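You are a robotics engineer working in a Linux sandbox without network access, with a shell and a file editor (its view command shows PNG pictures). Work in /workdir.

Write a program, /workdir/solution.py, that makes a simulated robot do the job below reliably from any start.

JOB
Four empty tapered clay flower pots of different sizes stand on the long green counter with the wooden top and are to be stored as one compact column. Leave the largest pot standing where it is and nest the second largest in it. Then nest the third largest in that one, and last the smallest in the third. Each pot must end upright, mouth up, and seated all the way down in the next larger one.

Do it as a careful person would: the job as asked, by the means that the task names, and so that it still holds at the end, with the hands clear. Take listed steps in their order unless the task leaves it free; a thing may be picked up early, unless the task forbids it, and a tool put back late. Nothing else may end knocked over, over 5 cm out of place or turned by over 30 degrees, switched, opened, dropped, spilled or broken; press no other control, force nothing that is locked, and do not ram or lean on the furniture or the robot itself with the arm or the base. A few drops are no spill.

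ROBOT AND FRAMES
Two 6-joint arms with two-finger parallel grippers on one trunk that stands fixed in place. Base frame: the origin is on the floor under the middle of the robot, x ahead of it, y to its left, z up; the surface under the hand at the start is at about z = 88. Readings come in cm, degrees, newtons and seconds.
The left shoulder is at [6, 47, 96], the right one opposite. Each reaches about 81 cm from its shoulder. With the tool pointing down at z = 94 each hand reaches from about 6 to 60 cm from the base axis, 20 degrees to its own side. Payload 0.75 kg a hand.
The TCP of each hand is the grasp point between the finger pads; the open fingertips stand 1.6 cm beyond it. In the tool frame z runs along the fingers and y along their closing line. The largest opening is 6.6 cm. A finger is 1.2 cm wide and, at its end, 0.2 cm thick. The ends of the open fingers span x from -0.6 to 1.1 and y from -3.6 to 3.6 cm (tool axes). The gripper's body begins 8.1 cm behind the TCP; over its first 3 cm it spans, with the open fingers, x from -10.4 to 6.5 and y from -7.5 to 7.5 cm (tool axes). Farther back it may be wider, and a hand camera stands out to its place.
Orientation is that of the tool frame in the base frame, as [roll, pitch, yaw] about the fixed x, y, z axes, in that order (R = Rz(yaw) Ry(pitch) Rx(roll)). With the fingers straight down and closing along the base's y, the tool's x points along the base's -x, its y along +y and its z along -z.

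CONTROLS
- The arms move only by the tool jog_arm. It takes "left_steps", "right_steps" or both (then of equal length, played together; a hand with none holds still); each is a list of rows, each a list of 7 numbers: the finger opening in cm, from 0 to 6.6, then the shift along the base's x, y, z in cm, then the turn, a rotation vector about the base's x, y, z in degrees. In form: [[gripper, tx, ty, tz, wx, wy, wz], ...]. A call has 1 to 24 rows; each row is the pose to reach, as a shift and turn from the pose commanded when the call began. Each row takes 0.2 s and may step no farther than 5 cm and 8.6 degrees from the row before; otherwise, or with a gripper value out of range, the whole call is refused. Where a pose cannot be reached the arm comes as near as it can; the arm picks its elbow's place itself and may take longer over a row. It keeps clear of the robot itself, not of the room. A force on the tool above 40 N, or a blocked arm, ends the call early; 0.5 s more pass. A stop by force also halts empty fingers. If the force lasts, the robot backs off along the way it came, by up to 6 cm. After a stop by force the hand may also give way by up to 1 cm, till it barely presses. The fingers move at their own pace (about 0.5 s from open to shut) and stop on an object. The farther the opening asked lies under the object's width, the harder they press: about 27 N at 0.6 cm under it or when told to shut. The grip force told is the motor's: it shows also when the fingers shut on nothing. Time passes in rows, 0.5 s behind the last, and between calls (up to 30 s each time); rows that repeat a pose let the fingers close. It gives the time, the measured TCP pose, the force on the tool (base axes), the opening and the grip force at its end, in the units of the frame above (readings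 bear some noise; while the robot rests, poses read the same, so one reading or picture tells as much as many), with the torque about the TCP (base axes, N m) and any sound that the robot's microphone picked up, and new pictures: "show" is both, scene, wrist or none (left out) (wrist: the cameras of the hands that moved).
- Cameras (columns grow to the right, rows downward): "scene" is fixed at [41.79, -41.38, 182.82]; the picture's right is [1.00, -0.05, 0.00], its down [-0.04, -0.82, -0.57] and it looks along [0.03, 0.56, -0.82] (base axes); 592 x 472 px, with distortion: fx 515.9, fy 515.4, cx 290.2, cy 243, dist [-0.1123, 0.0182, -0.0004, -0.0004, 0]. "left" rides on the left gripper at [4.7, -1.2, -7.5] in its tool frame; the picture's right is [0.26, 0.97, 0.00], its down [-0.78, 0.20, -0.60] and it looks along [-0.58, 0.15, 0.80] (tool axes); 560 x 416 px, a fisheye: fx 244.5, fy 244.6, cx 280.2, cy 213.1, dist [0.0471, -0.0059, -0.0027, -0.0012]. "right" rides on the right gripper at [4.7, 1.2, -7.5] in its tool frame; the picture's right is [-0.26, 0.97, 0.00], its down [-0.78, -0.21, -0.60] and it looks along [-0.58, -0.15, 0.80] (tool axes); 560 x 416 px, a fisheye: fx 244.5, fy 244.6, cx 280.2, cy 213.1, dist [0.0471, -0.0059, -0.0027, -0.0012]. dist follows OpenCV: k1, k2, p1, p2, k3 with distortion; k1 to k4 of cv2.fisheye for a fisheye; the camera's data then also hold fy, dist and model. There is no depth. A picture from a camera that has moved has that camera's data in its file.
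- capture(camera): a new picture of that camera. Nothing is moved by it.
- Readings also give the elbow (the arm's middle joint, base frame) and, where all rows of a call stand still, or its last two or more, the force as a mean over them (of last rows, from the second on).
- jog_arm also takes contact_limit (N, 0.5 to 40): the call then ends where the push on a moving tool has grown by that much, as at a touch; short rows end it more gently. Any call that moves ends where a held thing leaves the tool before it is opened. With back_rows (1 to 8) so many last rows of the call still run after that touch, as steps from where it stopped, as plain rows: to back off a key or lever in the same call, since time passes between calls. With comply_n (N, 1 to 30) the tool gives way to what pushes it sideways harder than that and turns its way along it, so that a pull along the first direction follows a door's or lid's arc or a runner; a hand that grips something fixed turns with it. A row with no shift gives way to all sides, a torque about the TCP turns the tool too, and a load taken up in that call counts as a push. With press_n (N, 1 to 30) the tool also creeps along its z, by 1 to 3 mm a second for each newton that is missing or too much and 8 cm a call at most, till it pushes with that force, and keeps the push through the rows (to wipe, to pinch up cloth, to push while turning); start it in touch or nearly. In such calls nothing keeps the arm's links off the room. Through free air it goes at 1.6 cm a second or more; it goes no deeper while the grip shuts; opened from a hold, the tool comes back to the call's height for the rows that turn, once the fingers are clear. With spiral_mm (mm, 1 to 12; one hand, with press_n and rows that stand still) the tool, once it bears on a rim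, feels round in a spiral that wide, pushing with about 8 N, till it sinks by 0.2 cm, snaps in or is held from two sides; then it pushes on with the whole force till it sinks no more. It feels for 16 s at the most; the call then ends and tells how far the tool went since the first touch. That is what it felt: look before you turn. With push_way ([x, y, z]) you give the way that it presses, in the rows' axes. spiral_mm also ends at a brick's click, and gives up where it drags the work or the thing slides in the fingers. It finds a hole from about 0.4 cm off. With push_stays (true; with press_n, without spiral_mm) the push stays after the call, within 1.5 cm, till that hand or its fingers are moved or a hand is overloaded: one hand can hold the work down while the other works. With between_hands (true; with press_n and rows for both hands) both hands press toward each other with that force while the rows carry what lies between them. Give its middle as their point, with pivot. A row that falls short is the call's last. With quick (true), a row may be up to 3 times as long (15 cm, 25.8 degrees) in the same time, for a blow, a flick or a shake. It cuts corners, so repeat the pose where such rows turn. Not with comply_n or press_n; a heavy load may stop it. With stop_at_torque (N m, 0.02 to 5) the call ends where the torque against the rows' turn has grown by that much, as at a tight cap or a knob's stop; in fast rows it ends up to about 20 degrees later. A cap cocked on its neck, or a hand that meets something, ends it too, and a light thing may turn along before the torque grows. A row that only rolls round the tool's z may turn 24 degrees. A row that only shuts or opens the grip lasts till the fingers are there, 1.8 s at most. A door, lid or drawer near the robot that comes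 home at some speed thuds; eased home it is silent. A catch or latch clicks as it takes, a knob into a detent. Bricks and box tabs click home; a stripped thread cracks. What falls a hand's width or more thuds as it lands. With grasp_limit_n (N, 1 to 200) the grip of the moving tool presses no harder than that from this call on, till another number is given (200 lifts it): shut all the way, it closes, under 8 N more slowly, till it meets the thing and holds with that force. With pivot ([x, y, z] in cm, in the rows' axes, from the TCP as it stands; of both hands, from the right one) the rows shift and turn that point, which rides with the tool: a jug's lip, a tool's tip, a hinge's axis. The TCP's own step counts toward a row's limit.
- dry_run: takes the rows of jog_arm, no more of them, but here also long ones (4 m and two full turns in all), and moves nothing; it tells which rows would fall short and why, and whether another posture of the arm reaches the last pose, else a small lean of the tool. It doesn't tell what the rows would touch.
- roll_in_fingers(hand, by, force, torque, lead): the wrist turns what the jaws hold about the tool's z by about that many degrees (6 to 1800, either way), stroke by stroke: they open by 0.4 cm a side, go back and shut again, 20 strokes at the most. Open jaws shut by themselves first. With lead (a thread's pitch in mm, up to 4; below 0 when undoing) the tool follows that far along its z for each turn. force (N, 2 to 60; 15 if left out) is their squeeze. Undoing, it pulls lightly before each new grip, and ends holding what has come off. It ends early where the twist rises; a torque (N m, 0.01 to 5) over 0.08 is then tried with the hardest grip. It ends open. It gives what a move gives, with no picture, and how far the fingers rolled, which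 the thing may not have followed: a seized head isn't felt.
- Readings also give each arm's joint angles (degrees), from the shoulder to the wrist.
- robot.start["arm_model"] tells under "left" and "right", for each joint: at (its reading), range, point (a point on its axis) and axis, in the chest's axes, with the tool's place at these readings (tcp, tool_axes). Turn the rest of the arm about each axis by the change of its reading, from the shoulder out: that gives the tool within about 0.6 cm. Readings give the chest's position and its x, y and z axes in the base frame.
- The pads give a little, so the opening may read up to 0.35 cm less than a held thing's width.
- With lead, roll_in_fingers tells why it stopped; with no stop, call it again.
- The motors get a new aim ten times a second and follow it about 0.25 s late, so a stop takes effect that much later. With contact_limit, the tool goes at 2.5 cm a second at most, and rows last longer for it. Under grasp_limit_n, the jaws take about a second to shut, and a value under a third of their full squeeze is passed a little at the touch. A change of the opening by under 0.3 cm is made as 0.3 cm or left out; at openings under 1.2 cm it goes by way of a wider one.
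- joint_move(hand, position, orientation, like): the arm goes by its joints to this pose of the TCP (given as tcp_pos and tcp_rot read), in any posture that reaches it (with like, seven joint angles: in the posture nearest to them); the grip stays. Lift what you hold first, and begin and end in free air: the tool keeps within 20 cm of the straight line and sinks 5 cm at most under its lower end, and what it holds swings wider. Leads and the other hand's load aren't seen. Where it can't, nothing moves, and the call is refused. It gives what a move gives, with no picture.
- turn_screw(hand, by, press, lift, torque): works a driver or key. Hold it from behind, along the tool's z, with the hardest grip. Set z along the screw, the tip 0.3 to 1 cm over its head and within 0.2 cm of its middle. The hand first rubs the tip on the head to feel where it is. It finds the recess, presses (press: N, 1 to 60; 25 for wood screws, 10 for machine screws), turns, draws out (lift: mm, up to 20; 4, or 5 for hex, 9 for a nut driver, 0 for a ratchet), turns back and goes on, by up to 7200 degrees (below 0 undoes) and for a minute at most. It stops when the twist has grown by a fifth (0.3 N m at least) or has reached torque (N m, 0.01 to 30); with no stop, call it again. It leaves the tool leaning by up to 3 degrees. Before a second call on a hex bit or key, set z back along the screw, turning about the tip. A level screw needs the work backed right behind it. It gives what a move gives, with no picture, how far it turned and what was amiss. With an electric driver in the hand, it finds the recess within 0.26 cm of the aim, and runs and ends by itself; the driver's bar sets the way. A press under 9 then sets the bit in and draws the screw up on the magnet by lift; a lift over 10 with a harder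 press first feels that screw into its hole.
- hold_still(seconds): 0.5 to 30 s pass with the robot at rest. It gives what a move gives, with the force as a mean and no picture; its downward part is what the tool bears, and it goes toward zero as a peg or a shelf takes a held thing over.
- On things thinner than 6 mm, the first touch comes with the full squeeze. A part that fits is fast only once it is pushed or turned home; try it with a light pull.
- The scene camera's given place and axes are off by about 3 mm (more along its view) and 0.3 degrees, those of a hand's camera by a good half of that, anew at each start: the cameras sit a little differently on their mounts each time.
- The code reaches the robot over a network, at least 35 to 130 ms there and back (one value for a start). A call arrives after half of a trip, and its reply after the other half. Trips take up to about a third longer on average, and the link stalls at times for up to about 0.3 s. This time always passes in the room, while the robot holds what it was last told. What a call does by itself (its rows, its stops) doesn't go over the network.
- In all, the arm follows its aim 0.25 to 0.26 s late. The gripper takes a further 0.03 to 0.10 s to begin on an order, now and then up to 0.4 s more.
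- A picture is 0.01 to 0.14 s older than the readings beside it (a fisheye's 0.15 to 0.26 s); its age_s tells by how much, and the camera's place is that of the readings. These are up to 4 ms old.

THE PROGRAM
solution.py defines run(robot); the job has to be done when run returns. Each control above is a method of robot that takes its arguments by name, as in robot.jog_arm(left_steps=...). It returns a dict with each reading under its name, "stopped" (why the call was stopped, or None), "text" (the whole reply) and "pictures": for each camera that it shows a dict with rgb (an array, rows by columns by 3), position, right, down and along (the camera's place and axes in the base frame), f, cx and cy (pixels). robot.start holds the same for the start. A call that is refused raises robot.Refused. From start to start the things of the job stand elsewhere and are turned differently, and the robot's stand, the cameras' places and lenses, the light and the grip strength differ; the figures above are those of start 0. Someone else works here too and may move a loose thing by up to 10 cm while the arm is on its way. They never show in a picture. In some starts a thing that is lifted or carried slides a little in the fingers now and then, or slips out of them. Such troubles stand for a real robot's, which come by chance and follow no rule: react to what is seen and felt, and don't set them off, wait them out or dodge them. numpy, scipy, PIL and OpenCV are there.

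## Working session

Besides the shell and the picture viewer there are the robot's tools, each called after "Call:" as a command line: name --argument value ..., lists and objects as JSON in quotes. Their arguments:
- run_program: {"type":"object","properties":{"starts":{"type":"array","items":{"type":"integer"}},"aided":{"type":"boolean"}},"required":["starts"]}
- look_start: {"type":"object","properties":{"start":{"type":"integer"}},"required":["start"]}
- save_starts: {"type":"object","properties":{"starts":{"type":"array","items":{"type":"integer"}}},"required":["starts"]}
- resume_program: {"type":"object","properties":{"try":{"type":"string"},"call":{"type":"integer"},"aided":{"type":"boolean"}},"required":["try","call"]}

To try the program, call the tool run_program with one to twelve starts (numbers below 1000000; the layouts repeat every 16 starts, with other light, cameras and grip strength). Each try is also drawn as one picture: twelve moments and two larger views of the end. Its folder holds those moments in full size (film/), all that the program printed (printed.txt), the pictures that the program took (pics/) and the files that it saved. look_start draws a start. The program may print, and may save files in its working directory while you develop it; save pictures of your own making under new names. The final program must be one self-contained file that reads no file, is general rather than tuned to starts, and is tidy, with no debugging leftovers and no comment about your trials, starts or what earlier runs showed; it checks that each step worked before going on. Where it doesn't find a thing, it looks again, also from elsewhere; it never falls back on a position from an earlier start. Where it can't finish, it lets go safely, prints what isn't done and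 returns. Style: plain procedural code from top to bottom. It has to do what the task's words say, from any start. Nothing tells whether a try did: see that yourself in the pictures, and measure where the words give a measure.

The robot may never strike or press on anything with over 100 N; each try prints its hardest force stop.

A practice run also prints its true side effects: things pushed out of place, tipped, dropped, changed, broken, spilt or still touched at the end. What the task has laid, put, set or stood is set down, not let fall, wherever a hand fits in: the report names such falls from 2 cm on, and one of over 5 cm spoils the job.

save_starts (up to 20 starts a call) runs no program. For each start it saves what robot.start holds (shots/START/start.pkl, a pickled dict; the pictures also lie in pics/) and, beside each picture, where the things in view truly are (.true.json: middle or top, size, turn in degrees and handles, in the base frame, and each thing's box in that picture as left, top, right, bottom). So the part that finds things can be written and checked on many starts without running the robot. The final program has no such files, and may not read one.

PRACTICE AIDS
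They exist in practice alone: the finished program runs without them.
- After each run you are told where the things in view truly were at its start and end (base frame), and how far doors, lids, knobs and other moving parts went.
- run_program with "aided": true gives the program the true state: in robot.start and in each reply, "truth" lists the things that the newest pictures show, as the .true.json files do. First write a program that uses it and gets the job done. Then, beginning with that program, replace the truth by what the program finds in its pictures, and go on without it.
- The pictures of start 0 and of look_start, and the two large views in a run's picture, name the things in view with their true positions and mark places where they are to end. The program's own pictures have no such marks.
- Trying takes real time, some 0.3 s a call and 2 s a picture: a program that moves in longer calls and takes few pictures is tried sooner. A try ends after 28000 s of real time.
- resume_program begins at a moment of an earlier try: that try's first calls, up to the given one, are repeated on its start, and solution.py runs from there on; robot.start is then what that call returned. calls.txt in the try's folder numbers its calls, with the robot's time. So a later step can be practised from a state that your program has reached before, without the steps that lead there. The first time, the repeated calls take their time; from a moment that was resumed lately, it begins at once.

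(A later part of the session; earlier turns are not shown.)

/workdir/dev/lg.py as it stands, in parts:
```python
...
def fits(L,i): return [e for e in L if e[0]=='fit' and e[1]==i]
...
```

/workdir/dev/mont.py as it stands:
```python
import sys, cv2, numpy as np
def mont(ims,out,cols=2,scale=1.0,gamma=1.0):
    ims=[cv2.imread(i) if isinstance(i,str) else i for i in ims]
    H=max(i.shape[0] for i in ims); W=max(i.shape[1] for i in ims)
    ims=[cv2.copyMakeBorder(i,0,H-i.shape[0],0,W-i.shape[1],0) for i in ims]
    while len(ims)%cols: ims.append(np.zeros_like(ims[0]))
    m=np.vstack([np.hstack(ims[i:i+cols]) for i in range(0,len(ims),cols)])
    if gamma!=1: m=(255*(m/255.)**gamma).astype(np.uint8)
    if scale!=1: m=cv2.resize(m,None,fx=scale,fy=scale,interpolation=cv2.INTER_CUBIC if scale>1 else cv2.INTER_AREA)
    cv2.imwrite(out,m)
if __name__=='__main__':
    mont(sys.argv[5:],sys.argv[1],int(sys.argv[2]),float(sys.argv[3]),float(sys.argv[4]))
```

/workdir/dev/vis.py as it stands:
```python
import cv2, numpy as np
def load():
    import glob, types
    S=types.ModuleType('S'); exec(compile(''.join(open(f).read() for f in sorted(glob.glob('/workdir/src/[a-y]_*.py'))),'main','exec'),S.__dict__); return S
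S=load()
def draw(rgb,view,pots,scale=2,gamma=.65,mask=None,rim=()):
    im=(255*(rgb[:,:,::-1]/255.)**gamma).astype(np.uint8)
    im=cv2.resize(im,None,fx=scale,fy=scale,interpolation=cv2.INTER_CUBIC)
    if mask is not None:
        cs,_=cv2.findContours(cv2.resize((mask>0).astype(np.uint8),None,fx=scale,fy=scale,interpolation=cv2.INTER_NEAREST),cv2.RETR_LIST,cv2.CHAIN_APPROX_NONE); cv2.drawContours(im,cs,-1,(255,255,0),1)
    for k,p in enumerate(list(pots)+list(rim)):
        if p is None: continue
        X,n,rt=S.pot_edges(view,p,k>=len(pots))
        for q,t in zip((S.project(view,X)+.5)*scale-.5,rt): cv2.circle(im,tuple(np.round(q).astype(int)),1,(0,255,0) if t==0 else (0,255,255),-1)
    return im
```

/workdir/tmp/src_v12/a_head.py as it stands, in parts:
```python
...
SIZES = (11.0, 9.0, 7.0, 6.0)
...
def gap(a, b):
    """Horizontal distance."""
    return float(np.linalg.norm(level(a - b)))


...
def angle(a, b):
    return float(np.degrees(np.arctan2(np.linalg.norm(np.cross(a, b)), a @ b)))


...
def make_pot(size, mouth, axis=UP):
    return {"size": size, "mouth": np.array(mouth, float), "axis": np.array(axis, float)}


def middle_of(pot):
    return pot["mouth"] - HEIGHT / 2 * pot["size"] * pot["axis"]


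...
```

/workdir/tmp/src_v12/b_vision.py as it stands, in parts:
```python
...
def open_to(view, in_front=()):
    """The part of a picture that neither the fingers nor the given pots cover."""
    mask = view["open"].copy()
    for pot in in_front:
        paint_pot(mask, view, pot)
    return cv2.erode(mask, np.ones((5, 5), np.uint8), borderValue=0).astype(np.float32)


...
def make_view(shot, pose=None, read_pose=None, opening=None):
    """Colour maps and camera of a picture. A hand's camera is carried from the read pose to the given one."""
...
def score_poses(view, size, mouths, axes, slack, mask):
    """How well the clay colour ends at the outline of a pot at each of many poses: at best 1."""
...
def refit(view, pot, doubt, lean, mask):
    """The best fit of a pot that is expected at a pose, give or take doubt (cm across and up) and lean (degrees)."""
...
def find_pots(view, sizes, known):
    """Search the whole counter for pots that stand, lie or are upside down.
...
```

```bash
cd /workdir; cat dev/x_debug.py; cat dev/lg.py; ls shots | wc -l; ls shots | tr '\n' ' '; nproc
```

```text
import pickle as _pickle, sys as _sys, traceback as _tb, time as _time
_LOG=[]; _ST={}; _TXT=[]
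def _p(*a): _TXT.append(' '.join(str(x) for x in a))
def _f(v,n=1): return '['+' '.join(f'{x:.{n}f}' for x in v)+']'
def _where():
    f=_sys._getframe(2); o=[]
    while f and len(o)<3:
        if not f.f_code.co_name.startswith('_') : o.append(f.f_code.co_name)
        f=f.f_back
    return '<'.join(o)
def _truth(T):
    o=''
    for t in sorted([t for t in T or [] if t['name']=='clay pot' and 'centre' in t],key=lambda t:-t['size'][0]): o+=f" {t['size'][0]:.0f}:{_f(t['centre'])}t{t.get('tilt')}y{t['yaw']:.0f}"
    return o
def _rel(D):
    P={round(t['size'][0]):t for t in _ST['robot'].truth or [] if t['name']=='clay pot' and 'centre' in t}
    if 11 not in P or D not in P: return ''
    d=np.array(P[D]['centre'])-P[11]['centre']+(.45*D-4.95)*UP
    return f" true {_f(d)} col {_f(P[11]['centre'][:2])}y{P[11]['yaw']:.0f} t{P[D]['tilt']} dyaw {(P[D]['yaw']-P[11]['yaw']+22.5)%45-22.5:.0f}"
class _Robot:
    def __init__(s,r): s.r=r; s.start=r.start; s.Refused=r.Refused; s.n=0; s.truth=None
    def __getattr__(s,name):
        def call(**k):
            o=getattr(s.r,name)(**k); s.n+=1; s.truth=o.get('truth') or s.truth
            if name!='capture':
                h='left' if 'left_steps' in k else 'right'
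                _LOG.append(('call',s.n,name,k,{a:b for a,b in o.items() if a not in('pictures','truth')}))
                if o['stopped'] or 'out of reach' in o['text']: _p(f'#{s.n} STOP',o['stopped'],'|',o['text'][o['text'].find('chest axes'):].split('\n',1)[-1][:160].replace('\n',' '),_where())
            return o
        return call
_mv=make_view
def make_view(shot,*a):
    v=_mv(shot,*a); v['id']=len(_LOG); r=_ST['robot']
    _LOG.append(('view',r.n,{k:x for k,x in shot.items()},a,r.truth,_where())); _p(f"#{r.n} view {v['id']} {_where()}",f'tcp {_f(a[0][0])} open {a[2]}' if a else '',_truth(r.truth)); return v
_rf=refit
def refit(view,pot,doubt,lean,mask,rim_only=False):
    t=_time.time(); f=_rf(view,pot,doubt,lean,mask)
    _LOG.append(('fit',view['id'],pot,doubt,lean,np.packbits(mask>0),rim_only,f,_where()))
    _p(f"     fit {pot['size']:.0f} {_where()} at {_f(f['mouth'],2)} d {_f(f['mouth']-pot['mouth'],2)} ax {_f(np.degrees(f['axis'][:2]))} m {f['match']:.2f} n {f['support']:.0f} {_time.time()-t:.1f}s"); return f
def _wrap(name,show):
    g=globals()[name]
    def _w(*a,**k):
        o=g(*a,**k); m=show(o,*a,**k)
        if m: _p(f"#{_ST['robot'].n} {name}:",m)
        return o
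    globals()[name]=_w
_wrap('plan_move',lambda m,s,D:'none' if m is None else f"{D} {m['hand']} t{angle(UP,-m['held']['axis']):.0f}{'-' if m['held']['axis'][0]>0 else ''} s{-np.sign(m['held']['mouth'][1]):.0f} o{m['opening']} c{m['cost']:.0f} h{_az(m['pick_heading'])}>{_az(m['put_heading'])} nest {m['nesting']} goal {_f(m['goal']['mouth'])}")
_wrap('find_mill',lambda o,v:f'{_f(o[0])} {o[1]:.2f}')
_wrap('find_front',lambda o,v:f'{o:.1f}')
_wrap('lookouts',lambda o,*a:' '.join(_f(p[0]) for p in o))
_wrap('find_glass',lambda o,v,m:f'{_f(o[0][:2])} {o[1]:.2f}')
_wrap('find_pots',lambda o,*a:' '.join(f"{D:.0f}{'' if is_upright(p) else 'L'+_az(p['axis'])}:{_f(middle_of(p)[:2])}{p['score']:.2f}" for D,p in o.items()) or 'none')
_fr=finger_room
_wrap('finger_room',lambda o,s,p:f'{o:.2f}')
_wrap('look_into_column',lambda o,s,h,D:f'{D} '+('none' if o is None else f'{o:.2f}')+_rel(D))
_wrap('find_rim',lambda o,*a:_f(o,2))
_az=lambda w:f'{np.degrees(np.arctan2(w[1],w[0])):.0f}'
_wrap('plan_pinch',lambda m,s,*a:f"{m['hand']} c{m['cost']:.0f} t{angle(UP,-m['held']['axis']):.0f} h{_az(m['pick_heading'])}")
_dr=drive
def drive(s,h,path,step=2.5,free=True):
    p0=hand_pose(s,h)[0]; o=_dr(s,h,path,step,free); m=hand_pose(s,h)[0]-path[-1][0]
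    _LOG.append(('drive',_ST['robot'].n,h,path[-1][0]-p0,m,s['play'][h],free,_where()))
    if not free: _p(f"#{_ST['robot'].n} touch: miss {_f(m)} F {_f(s['reading'][h+'_contact_force'],0)} {_where()}")
    return o
_wrap('adjust',lambda o,*a:'' if o else 'False')
_wrap('follow',lambda o,*a:'' if o else 'False')
_wrap('sight',lambda o,*a:'' if o else 'False')
_wrap('reach',lambda o,s,h,path,*a,**k:'' if o else f"failed miss {_f(hand_pose(s,h)[0]-path[-1][0])} {_where()}")
_wrap('travel',lambda o,*a:'' if o else 'failed')
_wrap('set_fingers',lambda o,s,h,w,f=200:f"{w} f{f} -> {s['reading'][h+'_opening']} lean {_f(turn_between(np.eye(3),s['lean'][h]))} az {_az(np.cross(hand_pose(s,h)[1][:,1],UP))}" if w<2 else '')
for _n in ('pinch','pick','close_in','settle','nest'): _wrap(_n,lambda o,*a:str(o))
_nm=note_moves
def note_moves(s,D):
    b=dict(s['pots']); _nm(s,D)
    for k,p in s['pots'].items():
        if p is not b[k]: _p(f"#{_ST['robot'].n} MOVED {k}",_f(b[k]['mouth']),_f(p['mouth']),_truth(_ST['robot'].truth))
_run=run
def run(robot):
    _ST['robot']=_Robot(robot)
    try: _run(_ST['robot'])
    except Exception: print(_tb.format_exc()[-600:]); _p(_tb.format_exc())
    finally:
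        T=robot.capture(camera='scene').get('truth'); _p('END',_truth(T))
        for e in _LOG:
            if e[0]=='view': e[2]['rgb']=cv2.imencode('.png',e[2]['rgb'])[1]
        _pickle.dump(_LOG,open('log.pkl','wb')); open('trace.txt','w').write('\n'.join(_TXT)+'\n')
import pickle,cv2,numpy as np,sys
from vis import S,draw
from mont import mont
def load(run):
    L=pickle.load(open(f'/workdir/runs/{run}/log.pkl','rb')); return L
def view(L,i):
    e=L[i]; shot=dict(e[2]); shot['rgb']=cv2.imdecode(shot['rgb'],1); v=S.make_view(shot,*e[3]); v['rgb']=shot['rgb']; v['truth']=e[4]; v['args']=e[3]; v['where']=e[5]; return v
def fits(L,i): return [e for e in L if e[0]=='fit' and e[1]==i]
def mask(v,e): return np.unpackbits(e[5])[:v['open'].size].reshape(v['open'].shape).astype(np.float32)
def show(v,F,label,scale=1.2):
    im=draw(v['rgb'],v,[f for f,r in F if not r],scale,rim=[f for f,r in F if r],mask=v['open'] if v['args'] else None)
    if v['args']: im=im[:int(340*scale),int(50*scale):int(510*scale)]
    im=im.copy(); cv2.putText(im,label,(5,18),0,.55,(255,255,255),2); return im
if __name__=='__main__':
    o=[]; sc=1.2; cols=3
    for a in sys.argv[1:]:
        if a.startswith('x'): sc=float(a[1:])
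        elif a.startswith('c'): cols=int(a[1:])
        elif '_' in a: L=load(a); run=a
        else:
            v=view(L,int(a)); F=fits(L,int(a))
            o.append(show(v,[(e[7],e[6]) for e in F],f"{run[4:]} {a} "+' '.join(f"{e[7]['size']:.0f}:{e[7]['match']:.2f}" for e in F),sc))
    mont(o,'/workdir/tmp/a.png',cols)
36
0 1 10 11 12 13 14 15 16 17 18 19 2 20 21 22 23 24 25 26 27 28 29 3 30 31 34 37 38 4 45 5 6 7 8 9 2
```

```bash
cd /workdir; cat > dev/raw2.py <<'E'
"""Views from the plain pictures of any run."""
import json, numpy as np
from PIL import Image
from vis import S, draw
from mont import mont
MOUNT={'right':(np.array([4.7,1.2,-7.5]),np.array([[-.26,.97,0],[-.78,-.21,-.6],[-.58,-.15,.8]])),
       'left':(np.array([4.7,-1.2,-7.5]),np.array([[.26,.97,0],[-.78,.2,-.6],[-.58,.15,.8]]))}
def shot(run,n):
    j=json.load(open(f'/workdir/runs/{run}/pics/{n}.json')); j['rgb']=np.array(Image.open(f'/workdir/runs/{run}/pics/{n}.png').convert('RGB')); return j
def view(run,n,opening=6.6):
    j=shot(run,n); h=n.split('_')[1]
    if h=='scene': v=S.make_view(j)
    else:
        p,A=MOUNT[h]; C=np.array([j['right'],j['down'],j['along']]); u,_,w=np.linalg.svd(C.T@A); R=u@w
        pose=(np.array(j['position'])-R@p,R); v=S.make_view(j,pose,pose,opening)
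    v['rgb']=j['rgb']; return v
def show(f): return ' '.join(f"{s:.0f}:{np.round(S.middle_of(p),1)}{np.round(p['axis'],2)}{p.get('score',0):.2f}" for s,p in f.items())
E
cat > dev/t_127b.py <<'E'
from raw2 import *
run='050_start127'
P=S.find_pots(view(run,'001_scene'),S.SIZES,{}); del P[9.0]; print(show(P))
orig=S.fit_guess
def fg(view,guess,spread,mask):
    p=orig(view,guess,spread,mask)
    if p['size']==7 and S.gap(S.middle_of(p),np.array([68.2,-17.5,0]))<6 and p['score']>0.5: print('    ',p['size'],np.round(S.middle_of(p),1),np.round(p['axis'],2),round(p['score'],2),round(p['match'],2),round(p['support'],1))
    return p
S.fit_guess=fg
o=[]
for n,doubt in (('062_right',3.5),('068_right',3.5),('073_right',1.4)):
    v=view(run,n); pot=P[7.0]
    fit=S.refit(v,pot,(doubt,min(doubt,1.5)),2+4*doubt,S.open_to(v))
    print(n,show({7:fit}),fit['match'],fit['support'],S.angle(fit['axis'],pot['axis']),S.gap(fit['mouth'],pot['mouth']))
    F=S.find_pots(v,[11.,7.,6.],{k:p for k,p in P.items() if k!=7}); print('  find',show(F))
    o.append(draw(v['rgb'],v,[fit],1)); o.append(draw(v['rgb'],v,[F.get(7.0)],1))
    if fit['match']>.55: P[7.0]=S.make_pot(7.0,fit['mouth'],fit['axis'])
mont(o,'/workdir/tmp/a.png',2)
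E
cd dev; python t_127b.py
```

```text
6:[ 32.5 -18.7  90.7][0. 0. 1.]1.08 7:[ 68.4 -18.6  90.8][ 0.54 -0.81  0.22]0.94 11:[ 45.4 -13.1  93. ][0. 0. 1.]0.94
062_right 7:[ 67.8 -18.2  90.4][ 0.74 -0.58  0.34]0.00 0.6614313021440197 31.748702502912945 19.138097951815013 1.185634936539982
     7.0 [ 67.8 -18.2  90.6] [ 0.04 -0.03  1.  ] 1.48 0.99 80.0
     7.0 [ 68.9 -19.5  91.2] [-0.5   0.84  0.23] 1.14 0.64 50.8
     7.0 [ 68.  -18.3  90.3] [ 0.87 -0.3   0.39] 0.95 0.71 32.6
     7.0 [ 70.1 -18.8  91. ] [-0.76 -0.62  0.17] 0.75 0.52 36.7
     7.0 [ 68.9 -18.   90.8] [ 0.    0.01 -1.  ] 0.64 0.52 22.4
  find 7:[ 67.8 -18.2  91.2][0. 0. 1.]1.36 6:[ 32.5 -18.7  90.7][0. 0. 1.]1.08 11:[ 45.4 -13.1  93. ][0. 0. 1.]0.94
068_right 7:[ 69.2 -18.7  89.6][ 0.8  -0.43  0.42]0.00 0.700276908651875 32.91301470663812 9.991194915436614 1.549403028304939
     7.0 [ 67.8 -18.   90.7] [ 0.04 -0.04  1.  ] 1.5 1.0 80.0
     7.0 [ 68.  -18.1  90.4] [ 0.84 -0.42  0.34] 1.03 0.72 34.1
     7.0 [ 69.6 -17.6  91.3] [-0.9  -0.39  0.19] 1.08 0.61 50.3
     7.0 [ 69.8 -19.   91.2] [-0.44  0.88  0.18] 0.88 0.58 43.4
     7.0 [ 69.7 -18.9  91.2] [0.52 0.83 0.23] 0.51 0.44 24.6
     7.0 [ 69.4 -18.   90.6] [-0.01  0.01 -1.  ] 0.59 0.47 21.6
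  find 7:[ 67.8 -18.   91.2][0. 0. 1.]1.38 6:[ 32.5 -18.7  90.7][0. 0. 1.]1.08 11:[ 45.4 -13.1  93. ][0. 0. 1.]0.94
073_right 7:[ 69.8 -19.   89.6][ 0.83 -0.34  0.44]0.00 0.5726670568060671 29.77868695391549 5.625915234960915 0.687413453045405
     7.0 [ 68.3 -18.5  91. ] [ 0.04 -0.04  1.  ] 1.35 0.93 78.2
     7.0 [ 65.4 -17.2  91.2] [0.01 0.02 1.  ] 0.58 0.39 33.6
     7.0 [ 68.8 -18.7  90.5] [ 0.88 -0.34  0.32] 0.85 0.53 27.3
     7.0 [ 69.3 -18.9  91. ] [-0.05  0.03 -1.  ] 0.7 0.58 35.4
  find 7:[ 68.3 -18.5  91.2][0. 0. 1.]1.23 6:[ 32.5 -18.7  90.7][0. 0. 1.]1.08 11:[ 45.4 -13.1  93. ][0. 0. 1.]0.94
```

View /workdir/tmp/a.png

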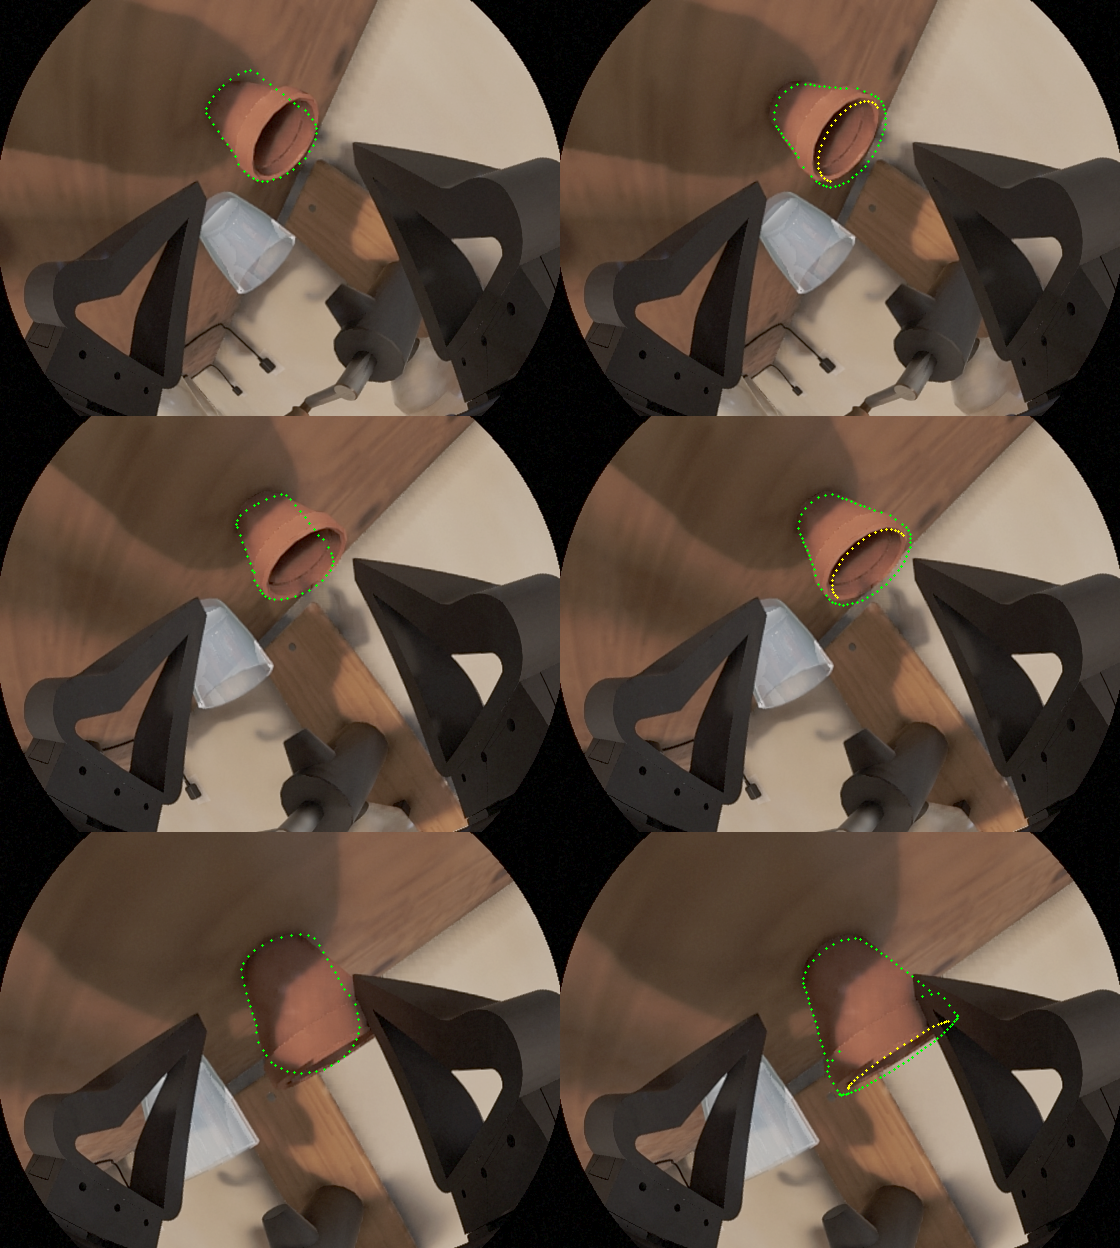

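```bash
cd /workdir/dev; cat > t_stance.py <<'E'
import sys,glob,os,pickle,time
from raw2 import *
import lg
part=int(sys.argv[1])
rec=[]; orig=S.fit_guess
def fg(view,guess,spread,mask):
    p=orig(view,guess,spread,mask); rec.append(p); return p
S.fit_guess=fg
def stances(v,D,centre):
    rec.clear(); S.find_pots(v,[D],{})
    near=[p for p in rec if S.gap(S.middle_of(p),centre)<4]
    b=lambda L:max(L,key=lambda p:p['score'],default={'score':0,'match':0,'support':0})
    return b([p for p in near if p['axis'][2]>.7]),b([p for p in near if p['axis'][2]<=.7])
out=[]
if part==0:
    runs=sorted(os.path.basename(os.path.dirname(f)) for f in glob.glob('/workdir/runs/*/log.pkl'))
    for r in runs:
        if int(r[:3])<14: continue
        try: L=lg.load(r)
        except Exception: continue
        for i,e in enumerate(L):
            if e[0]!='view' or not e[4]: continue
            T=[t for t in e[4] if t['name']=='clay pot' and 'centre' in t and (t.get('tilt') or 0)>40 and 88<t['centre'][2]<93]
            if not T: continue
            w=e[5]
            if e[3] and not ('close_in' in w or 'look_from' in w): continue
            v=lg.view(L,i)
            for t in T:
                D=float(round(t['size'][0])) if round(t['size'][0]) in (6,7,9) else None
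                if D is None: continue
                u,l=stances(v,D,np.array(t['centre']))
                print(r,i,'hand' if e[3] else 'scene',w[:28],D,'tilt',t['tilt'],f"up {u['score']:.2f} m{u['match']:.2f} | fallen {l['score']:.2f} m{l['match']:.2f} n{l['support']:.0f}",flush=True)
else:
    for r in sorted(os.listdir('/workdir/runs')):
        if r[:3] not in ('038','039','044','045','050','036'): continue
        v=view(r,'001_scene') if os.path.exists(f'/workdir/runs/{r}/pics/001_scene.png') else view(r,'000_scene')
        rec.clear(); P=S.find_pots(v,S.SIZES,{}); o=[]
        for D in S.SIZES[1:]:
            if D not in P: o.append(f'{D:.0f}:none'); continue
            near=[p for p in rec if p['size']==D and S.gap(S.middle_of(p),S.middle_of(P[D]))<4]
            u=max([p['score'] for p in near if p['axis'][2]>.7],default=0); l=max([p['score'] for p in near if p['axis'][2]<=.7],default=0)
            o.append(f'{D:.0f}:{u:.2f}/{l:.2f}'+('*' if l>u else ''))
        print(r,' '.join(o),flush=True)
E
(OMP_NUM_THREADS=1 timeout 400 python t_stance.py 0 > ../tmp/st0.txt 2>&1 &) ; OMP_NUM_THREADS=1 timeout 300 python t_stance.py 1 > ../tmp/st1.txt 2>&1; grep -c . ../tmp/st1.txt; grep '\*\|none' ../tmp/st1.txt; sleep 45; wc -l ../tmp/st0.txt; grep scene ../tmp/st0.txt | awk '{print $1,$2,$5,$7,$9,$13}' | tr '\n' ';'
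```

```text
72
036_start49 9:1.03/0.82 7:none 6:1.09/0.98
036_start50 9:0.73/0.73 7:1.03/0.93 6:0.99/1.01*
036_start51 9:1.05/0.69 7:1.10/1.13* 6:1.07/0.94
036_start55 9:1.06/0.82 7:1.22/1.24* 6:1.21/1.07
036_start56 9:1.07/0.93 7:1.15/1.15* 6:1.21/1.14
036_start57 9:1.21/0.77 7:1.11/1.16* 6:1.17/1.16
036_start63 9:1.22/0.71 7:1.21/1.28* 6:1.35/1.28
038_start65 9:1.13/0.95 7:0.85/0.68 6:1.00/1.04*
038_start71 9:0.98/1.01* 7:1.26/1.23 6:1.27/1.27
038_start73 9:1.22/0.85 7:1.15/1.16* 6:1.17/1.12
039_start81 9:0.92/0.79 7:none 6:0.90/1.00*
039_start82 9:1.16/0.71 7:1.14/1.07 6:0.89/0.91*
039_start84 9:1.24/1.09 7:1.09/1.09* 6:0.93/0.84
039_start88 9:1.22/0.90 7:1.12/1.13* 6:1.24/0.96
039_start90 9:1.20/1.19 7:1.30/1.32* 6:1.33/1.21
039_start91 9:1.24/1.06 7:1.19/1.22* 6:1.19/1.07
044_start13 9:1.28/0.69 7:1.06/0.85 6:1.19/1.19*
044_start6 9:1.00/0.85 7:1.14/1.06 6:0.92/1.00*
044_start9 9:1.14/1.13 7:1.12/1.19* 6:1.26/1.29*
045_start104 9:1.03/0.93 7:1.23/1.22 6:1.16/1.16*
045_start107 9:1.14/0.88 7:1.14/1.17* 6:1.11/1.10
045_start110 9:none 7:1.04/0.90 6:1.32/0.91
050_start113 9:1.15/0.82 7:1.23/1.07 6:1.05/1.09*
050_start114 9:1.17/0.74 7:0.96/0.90 6:1.09/1.15*
050_start115 9:1.17/0.75 7:1.20/1.26* 6:1.13/1.04
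050_start123 9:1.07/0.70 7:1.05/1.09* 6:0.90/1.06*
050_start127 9:1.05/0.66 7:0.93/1.04* 6:1.08/0.89
356 ../tmp/st0.txt
014_start6 196 6.0 78 0.00 0.97;014_start6 200 6.0 78 0.44 1.04;019_start14 63 9.0 78 0.45 1.06;019_start14 68 9.0 78 0.51 1.07;019_start18 204 7.0 78 0.64 1.24;019_start18 209 7.0 78 0.58 1.21;019_start18 233 7.0 78 0.58 1.24;019_start18 238 7.0 78 0.66 1.16;019_start18 266 7.0 78 0.53 1.15;019_start18 269 7.0 78 0.62 1.25;019_start18 295 7.0 78 0.68 1.26;019_start18 298 7.0 78 0.57 1.24;019_start18 324 7.0 78 0.45 1.24;019_start18 327 7.0 78 0.64 1.21;019_start18 355 7.0 78 0.52 1.25;019_start18 360 7.0 78 0.55 1.23;025_start13 241 9.0 78 0.49 1.16;025_start13 241 7.0 78 0.60 1.21;025_start13 241 6.0 78 0.45 0.00;026_start8 350 7.0 78 0.76 1.32;027_start13 0 9.0 78 0.50 1.17;027_start13 0 7.0 78 0.59 1.24;027_start13 0 6.0 78 0.47 0.00;027_start13 5 9.0 78 0.48 1.16;027_start13 5 7.0 78 0.60 1.26;027_start13 5 6.0 78 0.43 0.00;027_start13 378 6.0 78 0.43 0.83;028_start11 249 6.0 78 0.74 1.20;032_start33 151 7.0 78 0.40 0.64;032_start33 156 7.0 78 0.38 0.66;036_start48 197 7.0 180 0.37 1.24;036_start48 207 7.0 180 0.34 1.18;036_start48 246 7.0 180 0.36 1.14;036_start48 256 7.0 180 0.34 1.19;036_start48 264 7.0 180 0.35 1.17;036_start48 283 7.0 180 0.30 1.20;041_start91 1 6.0 78 0.43 0.90;041_start91 2 6.0 78 0.42 1.05;042_start91 1 6.0 78 0.40 1.09;042_start91 2 6.0 78 0.40 0.96;042_start91 39 6.0 78 0.44 0.58;042_start91 89 6.0 77 0.79 1.12;043_start48 1 7.0 180 0.40 1.22;043_start48 2 7.0 180 0.36 1.21;044_start0 70 6.0 76 0.75 0.98;044_start0 89 6.0 180 0.63 0.97;044_start1 56 7.0 78 0.71 1.14;044_start1 75 7.0 179 0.75 0.93;044_start10 62 9.0 78 0.51 1.38;044_start10 79 9.0 74 0.45 0.99;044_start11 55 9.0 78 0.50 0.80;044_start11 60 9.0 78 0.40 1.02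;044_start11 83 9.0 78 0.31 0.98;044_start13 80 6.0 78 0.00 0.00;044_start13 101 6.0 180 0.44 0.83;044_start2 79 9.0 78 0.87 1.03;044_start2 104 9.0 180 0.49 1.21;044_start2 133 9.0 179 0.37 0.80;044_start2 144 9.0 180 0.00 0.00;044_start2 150 9.0 180 0.43 1.26;044_start2 184 9.0 180 0.44 0.81;044_start2 226 9.0 78 0.55 0.78;044_start2 231 9.0 78 0.30 1.05;044_start2 250 9.0 79 0.52 0.92;044_start3 72 9.0 78 0.43 1.01;044_start3 91 9.0 177 0.50 0.97;044_start3 114 9.0 180 0.52 0.94;044_start3 155 9.0 78 0.33 1.11;044_start4 80 9.0 78 0.48 0.53;044_start4 105 9.0 180 0.49 1.09;044_start4 125 9.0 180 0.00 0.00;044_start4 136 9.0 78 0.00 0.00;044_start4 150 9.0 78 0.00 0.74;044_start4 195 9.0 78 0.00 0.62;044_start4 200 9.0 78 0.00 0.73;044_start4 231 9.0 76 0.48 0.62;044_start4 242 9.0 78 0.62 1.10;044_start4 261 9.0 77 0.48 0.70;044_start5 82 9.0 78 0.62 1.28;044_start5 101 9.0 180 0.00 0.00;044_start5 107 9.0 180 0.52 1.38;044_start5 129 9.0 180 0.39 0.48;044_start5 179 9.0 78 0.00 0.82;044_start5 185 9.0 78 0.67 1.24;044_start5 207 9.0 78 0.30 1.00;044_start6 55 6.0 78 0.00 0.00;044_start6 61 6.0 78 0.94 1.04;044_start7 80 6.0 78 0.00 0.00;044_start7 99 6.0 180 0.65 1.25;044_start9 77 6.0 78 0.00 0.00;044_start9 96 6.0 177 0.00 0.00;044_start9 102 6.0 177 0.00 0.00;047_start0 78 7.0 76 0.76 1.20;047_start0 97 7.0 180 0.54 0.77;047_start0 103 7.0 180 0.70 1.27;047_start0 129 7.0 180 0.31 0.59;047_start0 192 7.0 75 0.00 0.00;047_start0 253 6.0 78 0.63 1.05;047_start0 274 6.0 79 0.50 0.60;047_start1 59 7.0 78 0.71 1.18;047_start1 76 7.0 180 0.39 0.92;047_start1 91 7.0 180 0.37 0.80;047_start1 142 7.0 77 0.00 0.00;047_start1 192 6.0 77 0.82 0.83;047_start1 200 6.0 77 0.74 0.79;047_start1 208 6.0 77 0.81 0.69;047_start1 213 6.0 77 0.76 0.83;047_start1 249 6.0 77 0.71 0.90;047_start11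 58 7.0 78 0.53 0.85;047_start11 92 7.0 76 0.50 0.81;047_start11 192 9.0 78 0.00 0.00;047_start11 197 9.0 78 0.38 1.06;047_start12 82 7.0 78 0.69 0.82;047_start12 101 7.0 180 0.68 1.32;047_start12 128 7.0 180 0.61 1.22;047_start12 175 7.0 80 0.00 0.96;047_start12 239 6.0 78 0.75 0.00;047_start12 244 6.0 78 0.61 0.53;047_start4 38 6.0 78 0.55 1.00;
```

```bash
cd /workdir/dev; sleep 30; pgrep -f t_stance; wc -l ../tmp/st0.txt; python - <<'E'
import re
rows=[l.split() for l in open('/workdir/tmp/st0.txt') if ' hand ' in l]
import numpy as np
d=[]
for r in rows:
    u,um,l,lm=float(r[8]),float(r[9][1:]),float(r[12]),float(r[13][1:])
    d.append((l-u,r))
d.sort(key=lambda x:x[0])
print(len(d))
for x,r in d[:28]: print(f'{x:.2f}',' '.join(r))
print(np.percentile([x for x,_ in d],[10,25,50,75]))
E
```

```text
418 ../tmp/st0.txt
272
-0.52 044_start5 159 hand hand_view<close_in<pinch 9.0 tilt 78 up 0.52 m0.67 | fallen 0.00 m0.00 n0
-0.12 019_start18 347 hand hand_view<look_from<search 7.0 tilt 78 up 0.80 m0.73 | fallen 0.68 m0.62 n35
-0.08 047_start1 196 hand hand_view<close_in<pinch 6.0 tilt 77 up 0.46 m0.35 | fallen 0.38 m0.41 n10
-0.04 049_start12 26 hand hand_view<close_in<pinch 6.0 tilt 78 up 0.65 m0.48 | fallen 0.61 m0.62 n24
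-0.01 026_start8 253 hand hand_view<close_in<pinch 7.0 tilt 78 up 0.68 m0.55 | fallen 0.67 m0.49 n13
0.00 014_start6 192 hand hand_view<close_in<pick 6.0 tilt 76 up 0.00 m0.00 | fallen 0.00 m0.00 n0
0.00 014_start6 204 hand hand_view<look_from<search 6.0 tilt 78 up 0.00 m0.00 | fallen 0.00 m0.00 n0
0.00 014_start6 209 hand hand_view<look_from<search 6.0 tilt 78 up 0.00 m0.00 | fallen 0.00 m0.00 n0
0.00 014_start6 215 hand hand_view<look_from<search 6.0 tilt 78 up 0.00 m0.00 | fallen 0.00 m0.00 n0
0.00 014_start6 218 hand hand_view<look_from<search 6.0 tilt 78 up 0.00 m0.00 | fallen 0.00 m0.00 n0
0.00 019_start14 72 hand hand_view<look_from<search 9.0 tilt 78 up 0.00 m0.00 | fallen 0.00 m0.00 n0
0.00 019_start14 86 hand hand_view<look_from<search 9.0 tilt 78 up 0.00 m0.00 | fallen 0.00 m0.00 n0
0.00 019_start18 219 hand hand_view<look_from<search 7.0 tilt 78 up 0.00 m0.00 | fallen 0.00 m0.00 n0
0.00 019_start18 250 hand hand_view<look_from<search 7.0 tilt 78 up 0.00 m0.00 | fallen 0.00 m0.00 n0
0.00 019_start18 279 hand hand_view<look_from<search 7.0 tilt 78 up 0.00 m0.00 | fallen 0.00 m0.00 n0
0.00 019_start18 308 hand hand_view<look_from<search 7.0 tilt 78 up 0.00 m0.00 | fallen 0.00 m0.00 n0
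0.00 019_start18 337 hand hand_view<look_from<search 7.0 tilt 78 up 0.00 m0.00 | fallen 0.00 m0.00 n0
0.00 019_start18 370 hand hand_view<look_from<search 7.0 tilt 78 up 0.00 m0.00 | fallen 0.00 m0.00 n0
0.00 025_start13 51 hand hand_view<close_in<pinch 9.0 tilt 78 up 0.00 m0.00 | fallen 0.00 m0.00 n0
0.00 025_start13 57 hand hand_view<close_in<pinch 9.0 tilt 78 up 0.00 m0.00 | fallen 0.00 m0.00 n0
0.00 025_start13 163 hand hand_view<close_in<pinch 9.0 tilt 78 up 0.00 m0.00 | fallen 0.00 m0.00 n0
0.00 025_start13 163 hand hand_view<close_in<pinch 7.0 tilt 78 up 0.00 m0.00 | fallen 0.00 m0.00 n0
0.00 025_start13 169 hand hand_view<close_in<pinch 9.0 tilt 78 up 0.00 m0.00 | fallen 0.00 m0.00 n0
0.00 025_start13 169 hand hand_view<close_in<pinch 7.0 tilt 78 up 0.00 m0.00 | fallen 0.00 m0.00 n0
0.00 025_start13 204 hand hand_view<close_in<pinch 9.0 tilt 78 up 0.00 m0.00 | fallen 0.00 m0.00 n0
0.00 025_start13 204 hand hand_view<close_in<pinch 7.0 tilt 78 up 0.00 m0.00 | fallen 0.00 m0.00 n0
0.00 025_start13 212 hand hand_view<close_in<pinch 7.0 tilt 78 up 0.00 m0.00 | fallen 0.00 m0.00 n0
0.00 025_start13 245 hand hand_view<look_from<run 9.0 tilt 78 up 0.00 m0.00 | fallen 0.00 m0.00 n0
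[0.     0.     0.435  0.7225]
```

```bash
cd /workdir/dev; cat > t_rival.py <<'E'
import sys,glob,os
from raw2 import *
import lg
part=int(sys.argv[1])
runs=sorted(os.path.basename(os.path.dirname(f)) for f in glob.glob('/workdir/runs/*/log.pkl'))
runs=[r for r in runs if int(r[:3])>=26][part::2]
for r in runs:
    L=lg.load(r)
    for i,e in enumerate(L):
        if e[0]!='view' or not e[3] or 'close_in' not in e[5]: continue
        F=lg.fits(L,i)
        if not F: continue
        pot,fit=F[0][2],F[0][7]; D=pot['size']
        if D==11: continue
        T=[t for t in e[4] or [] if t['name']=='clay pot' and 'centre' in t and round(t['size'][0])==D]
        tilt=T[0].get('tilt') if T else None
        up=pot['axis'][2]>.97
        if up and fit['match']>.85 and (tilt or 0)<20: print(r,i,D,'easy',f"{fit['match']:.2f}",flush=True); continue
        v=lg.view(L,i); m=S.open_to(v)
        sc=S.score_poses(v,D,fit['mouth'][None],fit['axis'],.35,m)[0]+.5*fit['match']
        f=S.find_pots(v,[D],{}).get(D)
        s=f"fresh t{S.angle(f['axis'],S.UP):.0f} d{S.gap(S.middle_of(f),S.middle_of(pot)):.1f} a{S.angle(f['axis'],pot['axis']):.0f} s{f['score']:.2f}" if f else 'fresh none'
        print(r,i,D,f"true {tilt} believed {S.angle(pot['axis'],S.UP):.0f} doubt {F[0][3][0]} m {fit['match']:.2f} n {fit['support']:.0f} s {sc:.2f} |",s,flush=True)
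E
(OMP_NUM_THREADS=1 timeout 400 python t_rival.py 0 > ../tmp/rv0.txt 2>&1 &) ; OMP_NUM_THREADS=1 timeout 400 python t_rival.py 1 > ../tmp/rv1.txt 2>&1; sleep 10; pgrep -f t_rival; cat ../tmp/rv?.txt | grep -c easy;  cat ../tmp/rv?.txt | grep -vc easy; cat ../tmp/rv?.txt | grep -v easy | awk '{a=substr($(NF-1),2)+0; if ($NF!="none" && a>30) print}'
```

```text
581
194
036_start48 203 7.0 true 180 believed 77 doubt 3.5 m 0.40 n 18 s 0.45 | fresh t180 d1.4 a103 s0.84
036_start48 211 7.0 true 180 believed 77 doubt 3.5 m 0.53 n 22 s 0.87 | fresh t180 d2.0 a103 s0.99
036_start48 220 7.0 true 180 believed 77 doubt 3.5 m 0.65 n 30 s 0.99 | fresh t180 d0.9 a103 s1.28
036_start48 227 7.0 true 180 believed 75 doubt 3.5 m 0.61 n 26 s 0.84 | fresh t180 d0.7 a105 s1.27
036_start48 234 7.0 true 180 believed 79 doubt 3.5 m 0.59 n 24 s 0.76 | fresh t180 d1.0 a101 s1.09
036_start48 242 7.0 true 180 believed 76 doubt 1.4 m 0.53 n 25 s 0.77 | fresh t180 d0.7 a104 s1.14
036_start48 252 7.0 true 180 believed 77 doubt 3.5 m 0.38 n 17 s 0.46 | fresh t180 d1.4 a103 s0.77
036_start48 260 7.0 true 180 believed 77 doubt 3.5 m 0.44 n 25 s 0.46 | fresh t180 d1.3 a103 s0.82
036_start48 268 7.0 true 180 believed 77 doubt 3.5 m 0.52 n 23 s 0.69 | fresh t180 d1.8 a103 s1.00
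036_start48 275 7.0 true 180 believed 77 doubt 3.5 m 0.60 n 27 s 0.93 | fresh t180 d0.9 a103 s1.26
036_start48 279 7.0 true 180 believed 71 doubt 1.4 m 0.52 n 25 s 0.69 | fresh t180 d1.3 a109 s0.82
036_start48 287 7.0 true 180 believed 77 doubt 3.5 m 0.41 n 24 s 0.56 | fresh t180 d1.3 a103 s0.83
042_start91 78 6.0 true 78 believed 77 doubt 1.4 m 0.93 n 75 s 1.23 | fresh t77 d9.0 a36 s0.73
044_start10 68 9.0 true 78 believed 77 doubt 3.5 m 0.96 n 69 s 1.20 | fresh t77 d1.1 a32 s0.86
044_start3 48 9.0 true 78 believed 77 doubt 3.5 m 0.91 n 44 s 1.12 | fresh t0 d17.7 a77 s0.73
044_start3 55 9.0 true 78 believed 82 doubt 3.5 m 0.99 n 46 s 1.14 | fresh t0 d16.2 a82 s0.93
044_start5 118 9.0 true 180 believed 178 doubt 1.4 m 0.86 n 42 s 1.16 | fresh t77 d0.2 a101 s0.73
044_start5 192 9.0 true 78 believed 77 doubt 3.5 m 0.98 n 84 s 0.98 | fresh t0 d34.5 a77 s0.76
032_start33 238 7.0 true 78 believed 77 doubt 3.5 m 0.81 n 61 s 1.06 | fresh t77 d1.2 a34 s0.96
044_start11 76 9.0 true 78 believed 80 doubt 1.4 m 0.85 n 74 s 1.27 | fresh t77 d13.9 a138 s0.93
044_start6 51 6.0 true 78 believed 77 doubt 3.5 m 1.00 n 34 s 1.42 | fresh t0 d28.3 a77 s0.92
044_start9 66 6.0 true 78 believed 78 doubt 1.4 m 0.84 n 32 s 1.01 | fresh t0 d13.5 a78 s0.94
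047_start1 42 7.0 true 78 believed 77 doubt 3.5 m 1.00 n 42 s 1.45 | fresh t0 d14.4 a77 s0.90
047_start1 217 6.0 true 77 believed 0 doubt 3.5 m 0.44 n 19 s 0.33 | fresh t77 d26.0 a77 s0.79
047_start12 52 7.0 true 78 believed 77 doubt 3.5 m 0.80 n 27 s 1.17 | fresh t0 d12.7 a77 s0.88
047_start8 72 6.0 true 78 believed 81 doubt 1.4 m 0.93 n 39 s 1.08 | fresh t77 d15.0 a62 s0.83
```

```bash
cd /workdir/dev; cat ../tmp/rv?.txt | grep -v easy | awk '{ if ($11+0<0.8) print}' | cut -c1-120 | grep -v 036_start48 | head -70
```

```text
026_start8 18 9.0 true 0 believed 0 doubt 3.5 m 0.73 n 59 s 1.21 | fresh t0 d0.6 a0 s1.19
026_start8 24 9.0 true 0 believed 0 doubt 1.4 m 0.76 n 80 s 1.28 | fresh t0 d0.2 a0 s1.11
044_start7 50 6.0 true 78 believed 77 doubt 3.5 m 0.63 n 20 s 0.08 | fresh none
044_start7 59 6.0 true 78 believed 82 doubt 3.5 m 0.72 n 26 s 0.19 | fresh none
044_start7 65 6.0 true 78 believed 82 doubt 1.4 m 0.66 n 28 s 0.42 | fresh none
047_start0 52 7.0 true 78 believed 77 doubt 3.5 m 0.71 n 27 s 0.07 | fresh none
047_start0 63 7.0 true 78 believed 74 doubt 1.4 m 0.76 n 36 s 0.06 | fresh none
047_start0 263 6.0 true 78 believed 77 doubt 3.5 m 0.79 n 51 s 1.03 | fresh none
047_start11 73 7.0 true 78 believed 75 doubt 1.4 m 0.76 n 61 s 0.53 | fresh none
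047_start7 50 6.0 true 78 believed 77 doubt 3.5 m 0.71 n 23 s 0.10 | fresh none
047_start7 56 6.0 true 78 believed 85 doubt 1.4 m 0.76 n 32 s 0.27 | fresh none
027_start13 230 7.0 true 78 believed 85 doubt 1.4 m 0.77 n 61 s 0.31 | fresh none
027_start13 388 6.0 true 78 believed 79 doubt 1.4 m 0.69 n 62 s 0.32 | fresh none
033_start2 129 7.0 true 0 believed 0 doubt 3.5 m 0.26 n 20 s -0.10 | fresh t0 d9.3 a0 s1.26
033_start2 194 6.0 true 0 believed 0 doubt 3.5 m 0.21 n 11 s -0.14 | fresh t0 d9.8 a0 s1.35
033_start8 32 9.0 true 0 believed 0 doubt 3.5 m 0.25 n 17 s -0.06 | fresh t0 d9.2 a0 s1.24
033_start8 198 6.0 true 0 believed 0 doubt 3.5 m 0.33 n 10 s 0.09 | fresh t0 d7.3 a0 s1.38
034_start8 30 9.0 true 0 believed 0 doubt 3.5 m 0.30 n 17 s 0.04 | fresh t0 d9.2 a0 s1.24
034_start8 177 6.0 true 0 believed 0 doubt 3.5 m 0.27 n 9 s -0.02 | fresh t0 d7.5 a0 s1.30
037_start58 186 7.0 true 0 believed 0 doubt 3.5 m 0.77 n 55 s 0.59 | fresh none
037_start58 194 7.0 true 0 believed 0 doubt 1.4 m 0.77 n 68 s 0.55 | fresh none
044_start2 210 9.0 true 78 believed 77 doubt 3.5 m 0.78 n 69 s 0.58 | fresh none
044_start2 218 9.0 true 78 believed 71 doubt 1.4 m 0.72 n 58 s 0.67 | fresh none
044_start4 169 9.0 true 78 believed 77 doubt 3.5 m 0.70 n 63 s 0.79 | fresh none
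044_start4 173 9.0 true 78 believed 69 doubt 1.4 m 0.72 n 60 s 0.39 | fresh none
047_start1 196 6.0 true 77 believed 0 doubt 3.5 m 0.41 n 21 s 0.50 | fresh none
047_start1 204 6.0 true 77 believed 0 doubt 3.5 m 0.48 n 26 s 0.43 | fresh none
047_start1 217 6.0 true 77 believed 0 doubt 3.5 m 0.44 n 19 s 0.33 | fresh t77 d26.0 a77 s0.79
047_start12 67 7.0 true 78 believed 81 doubt 1.4 m 0.75 n 32 s 0.45 | fresh none
049_start12 187 6.0 true 78 believed 79 doubt 3.5 m 0.74 n 49 s 0.96 | fresh t77 d2.5 a21 s0.81
```

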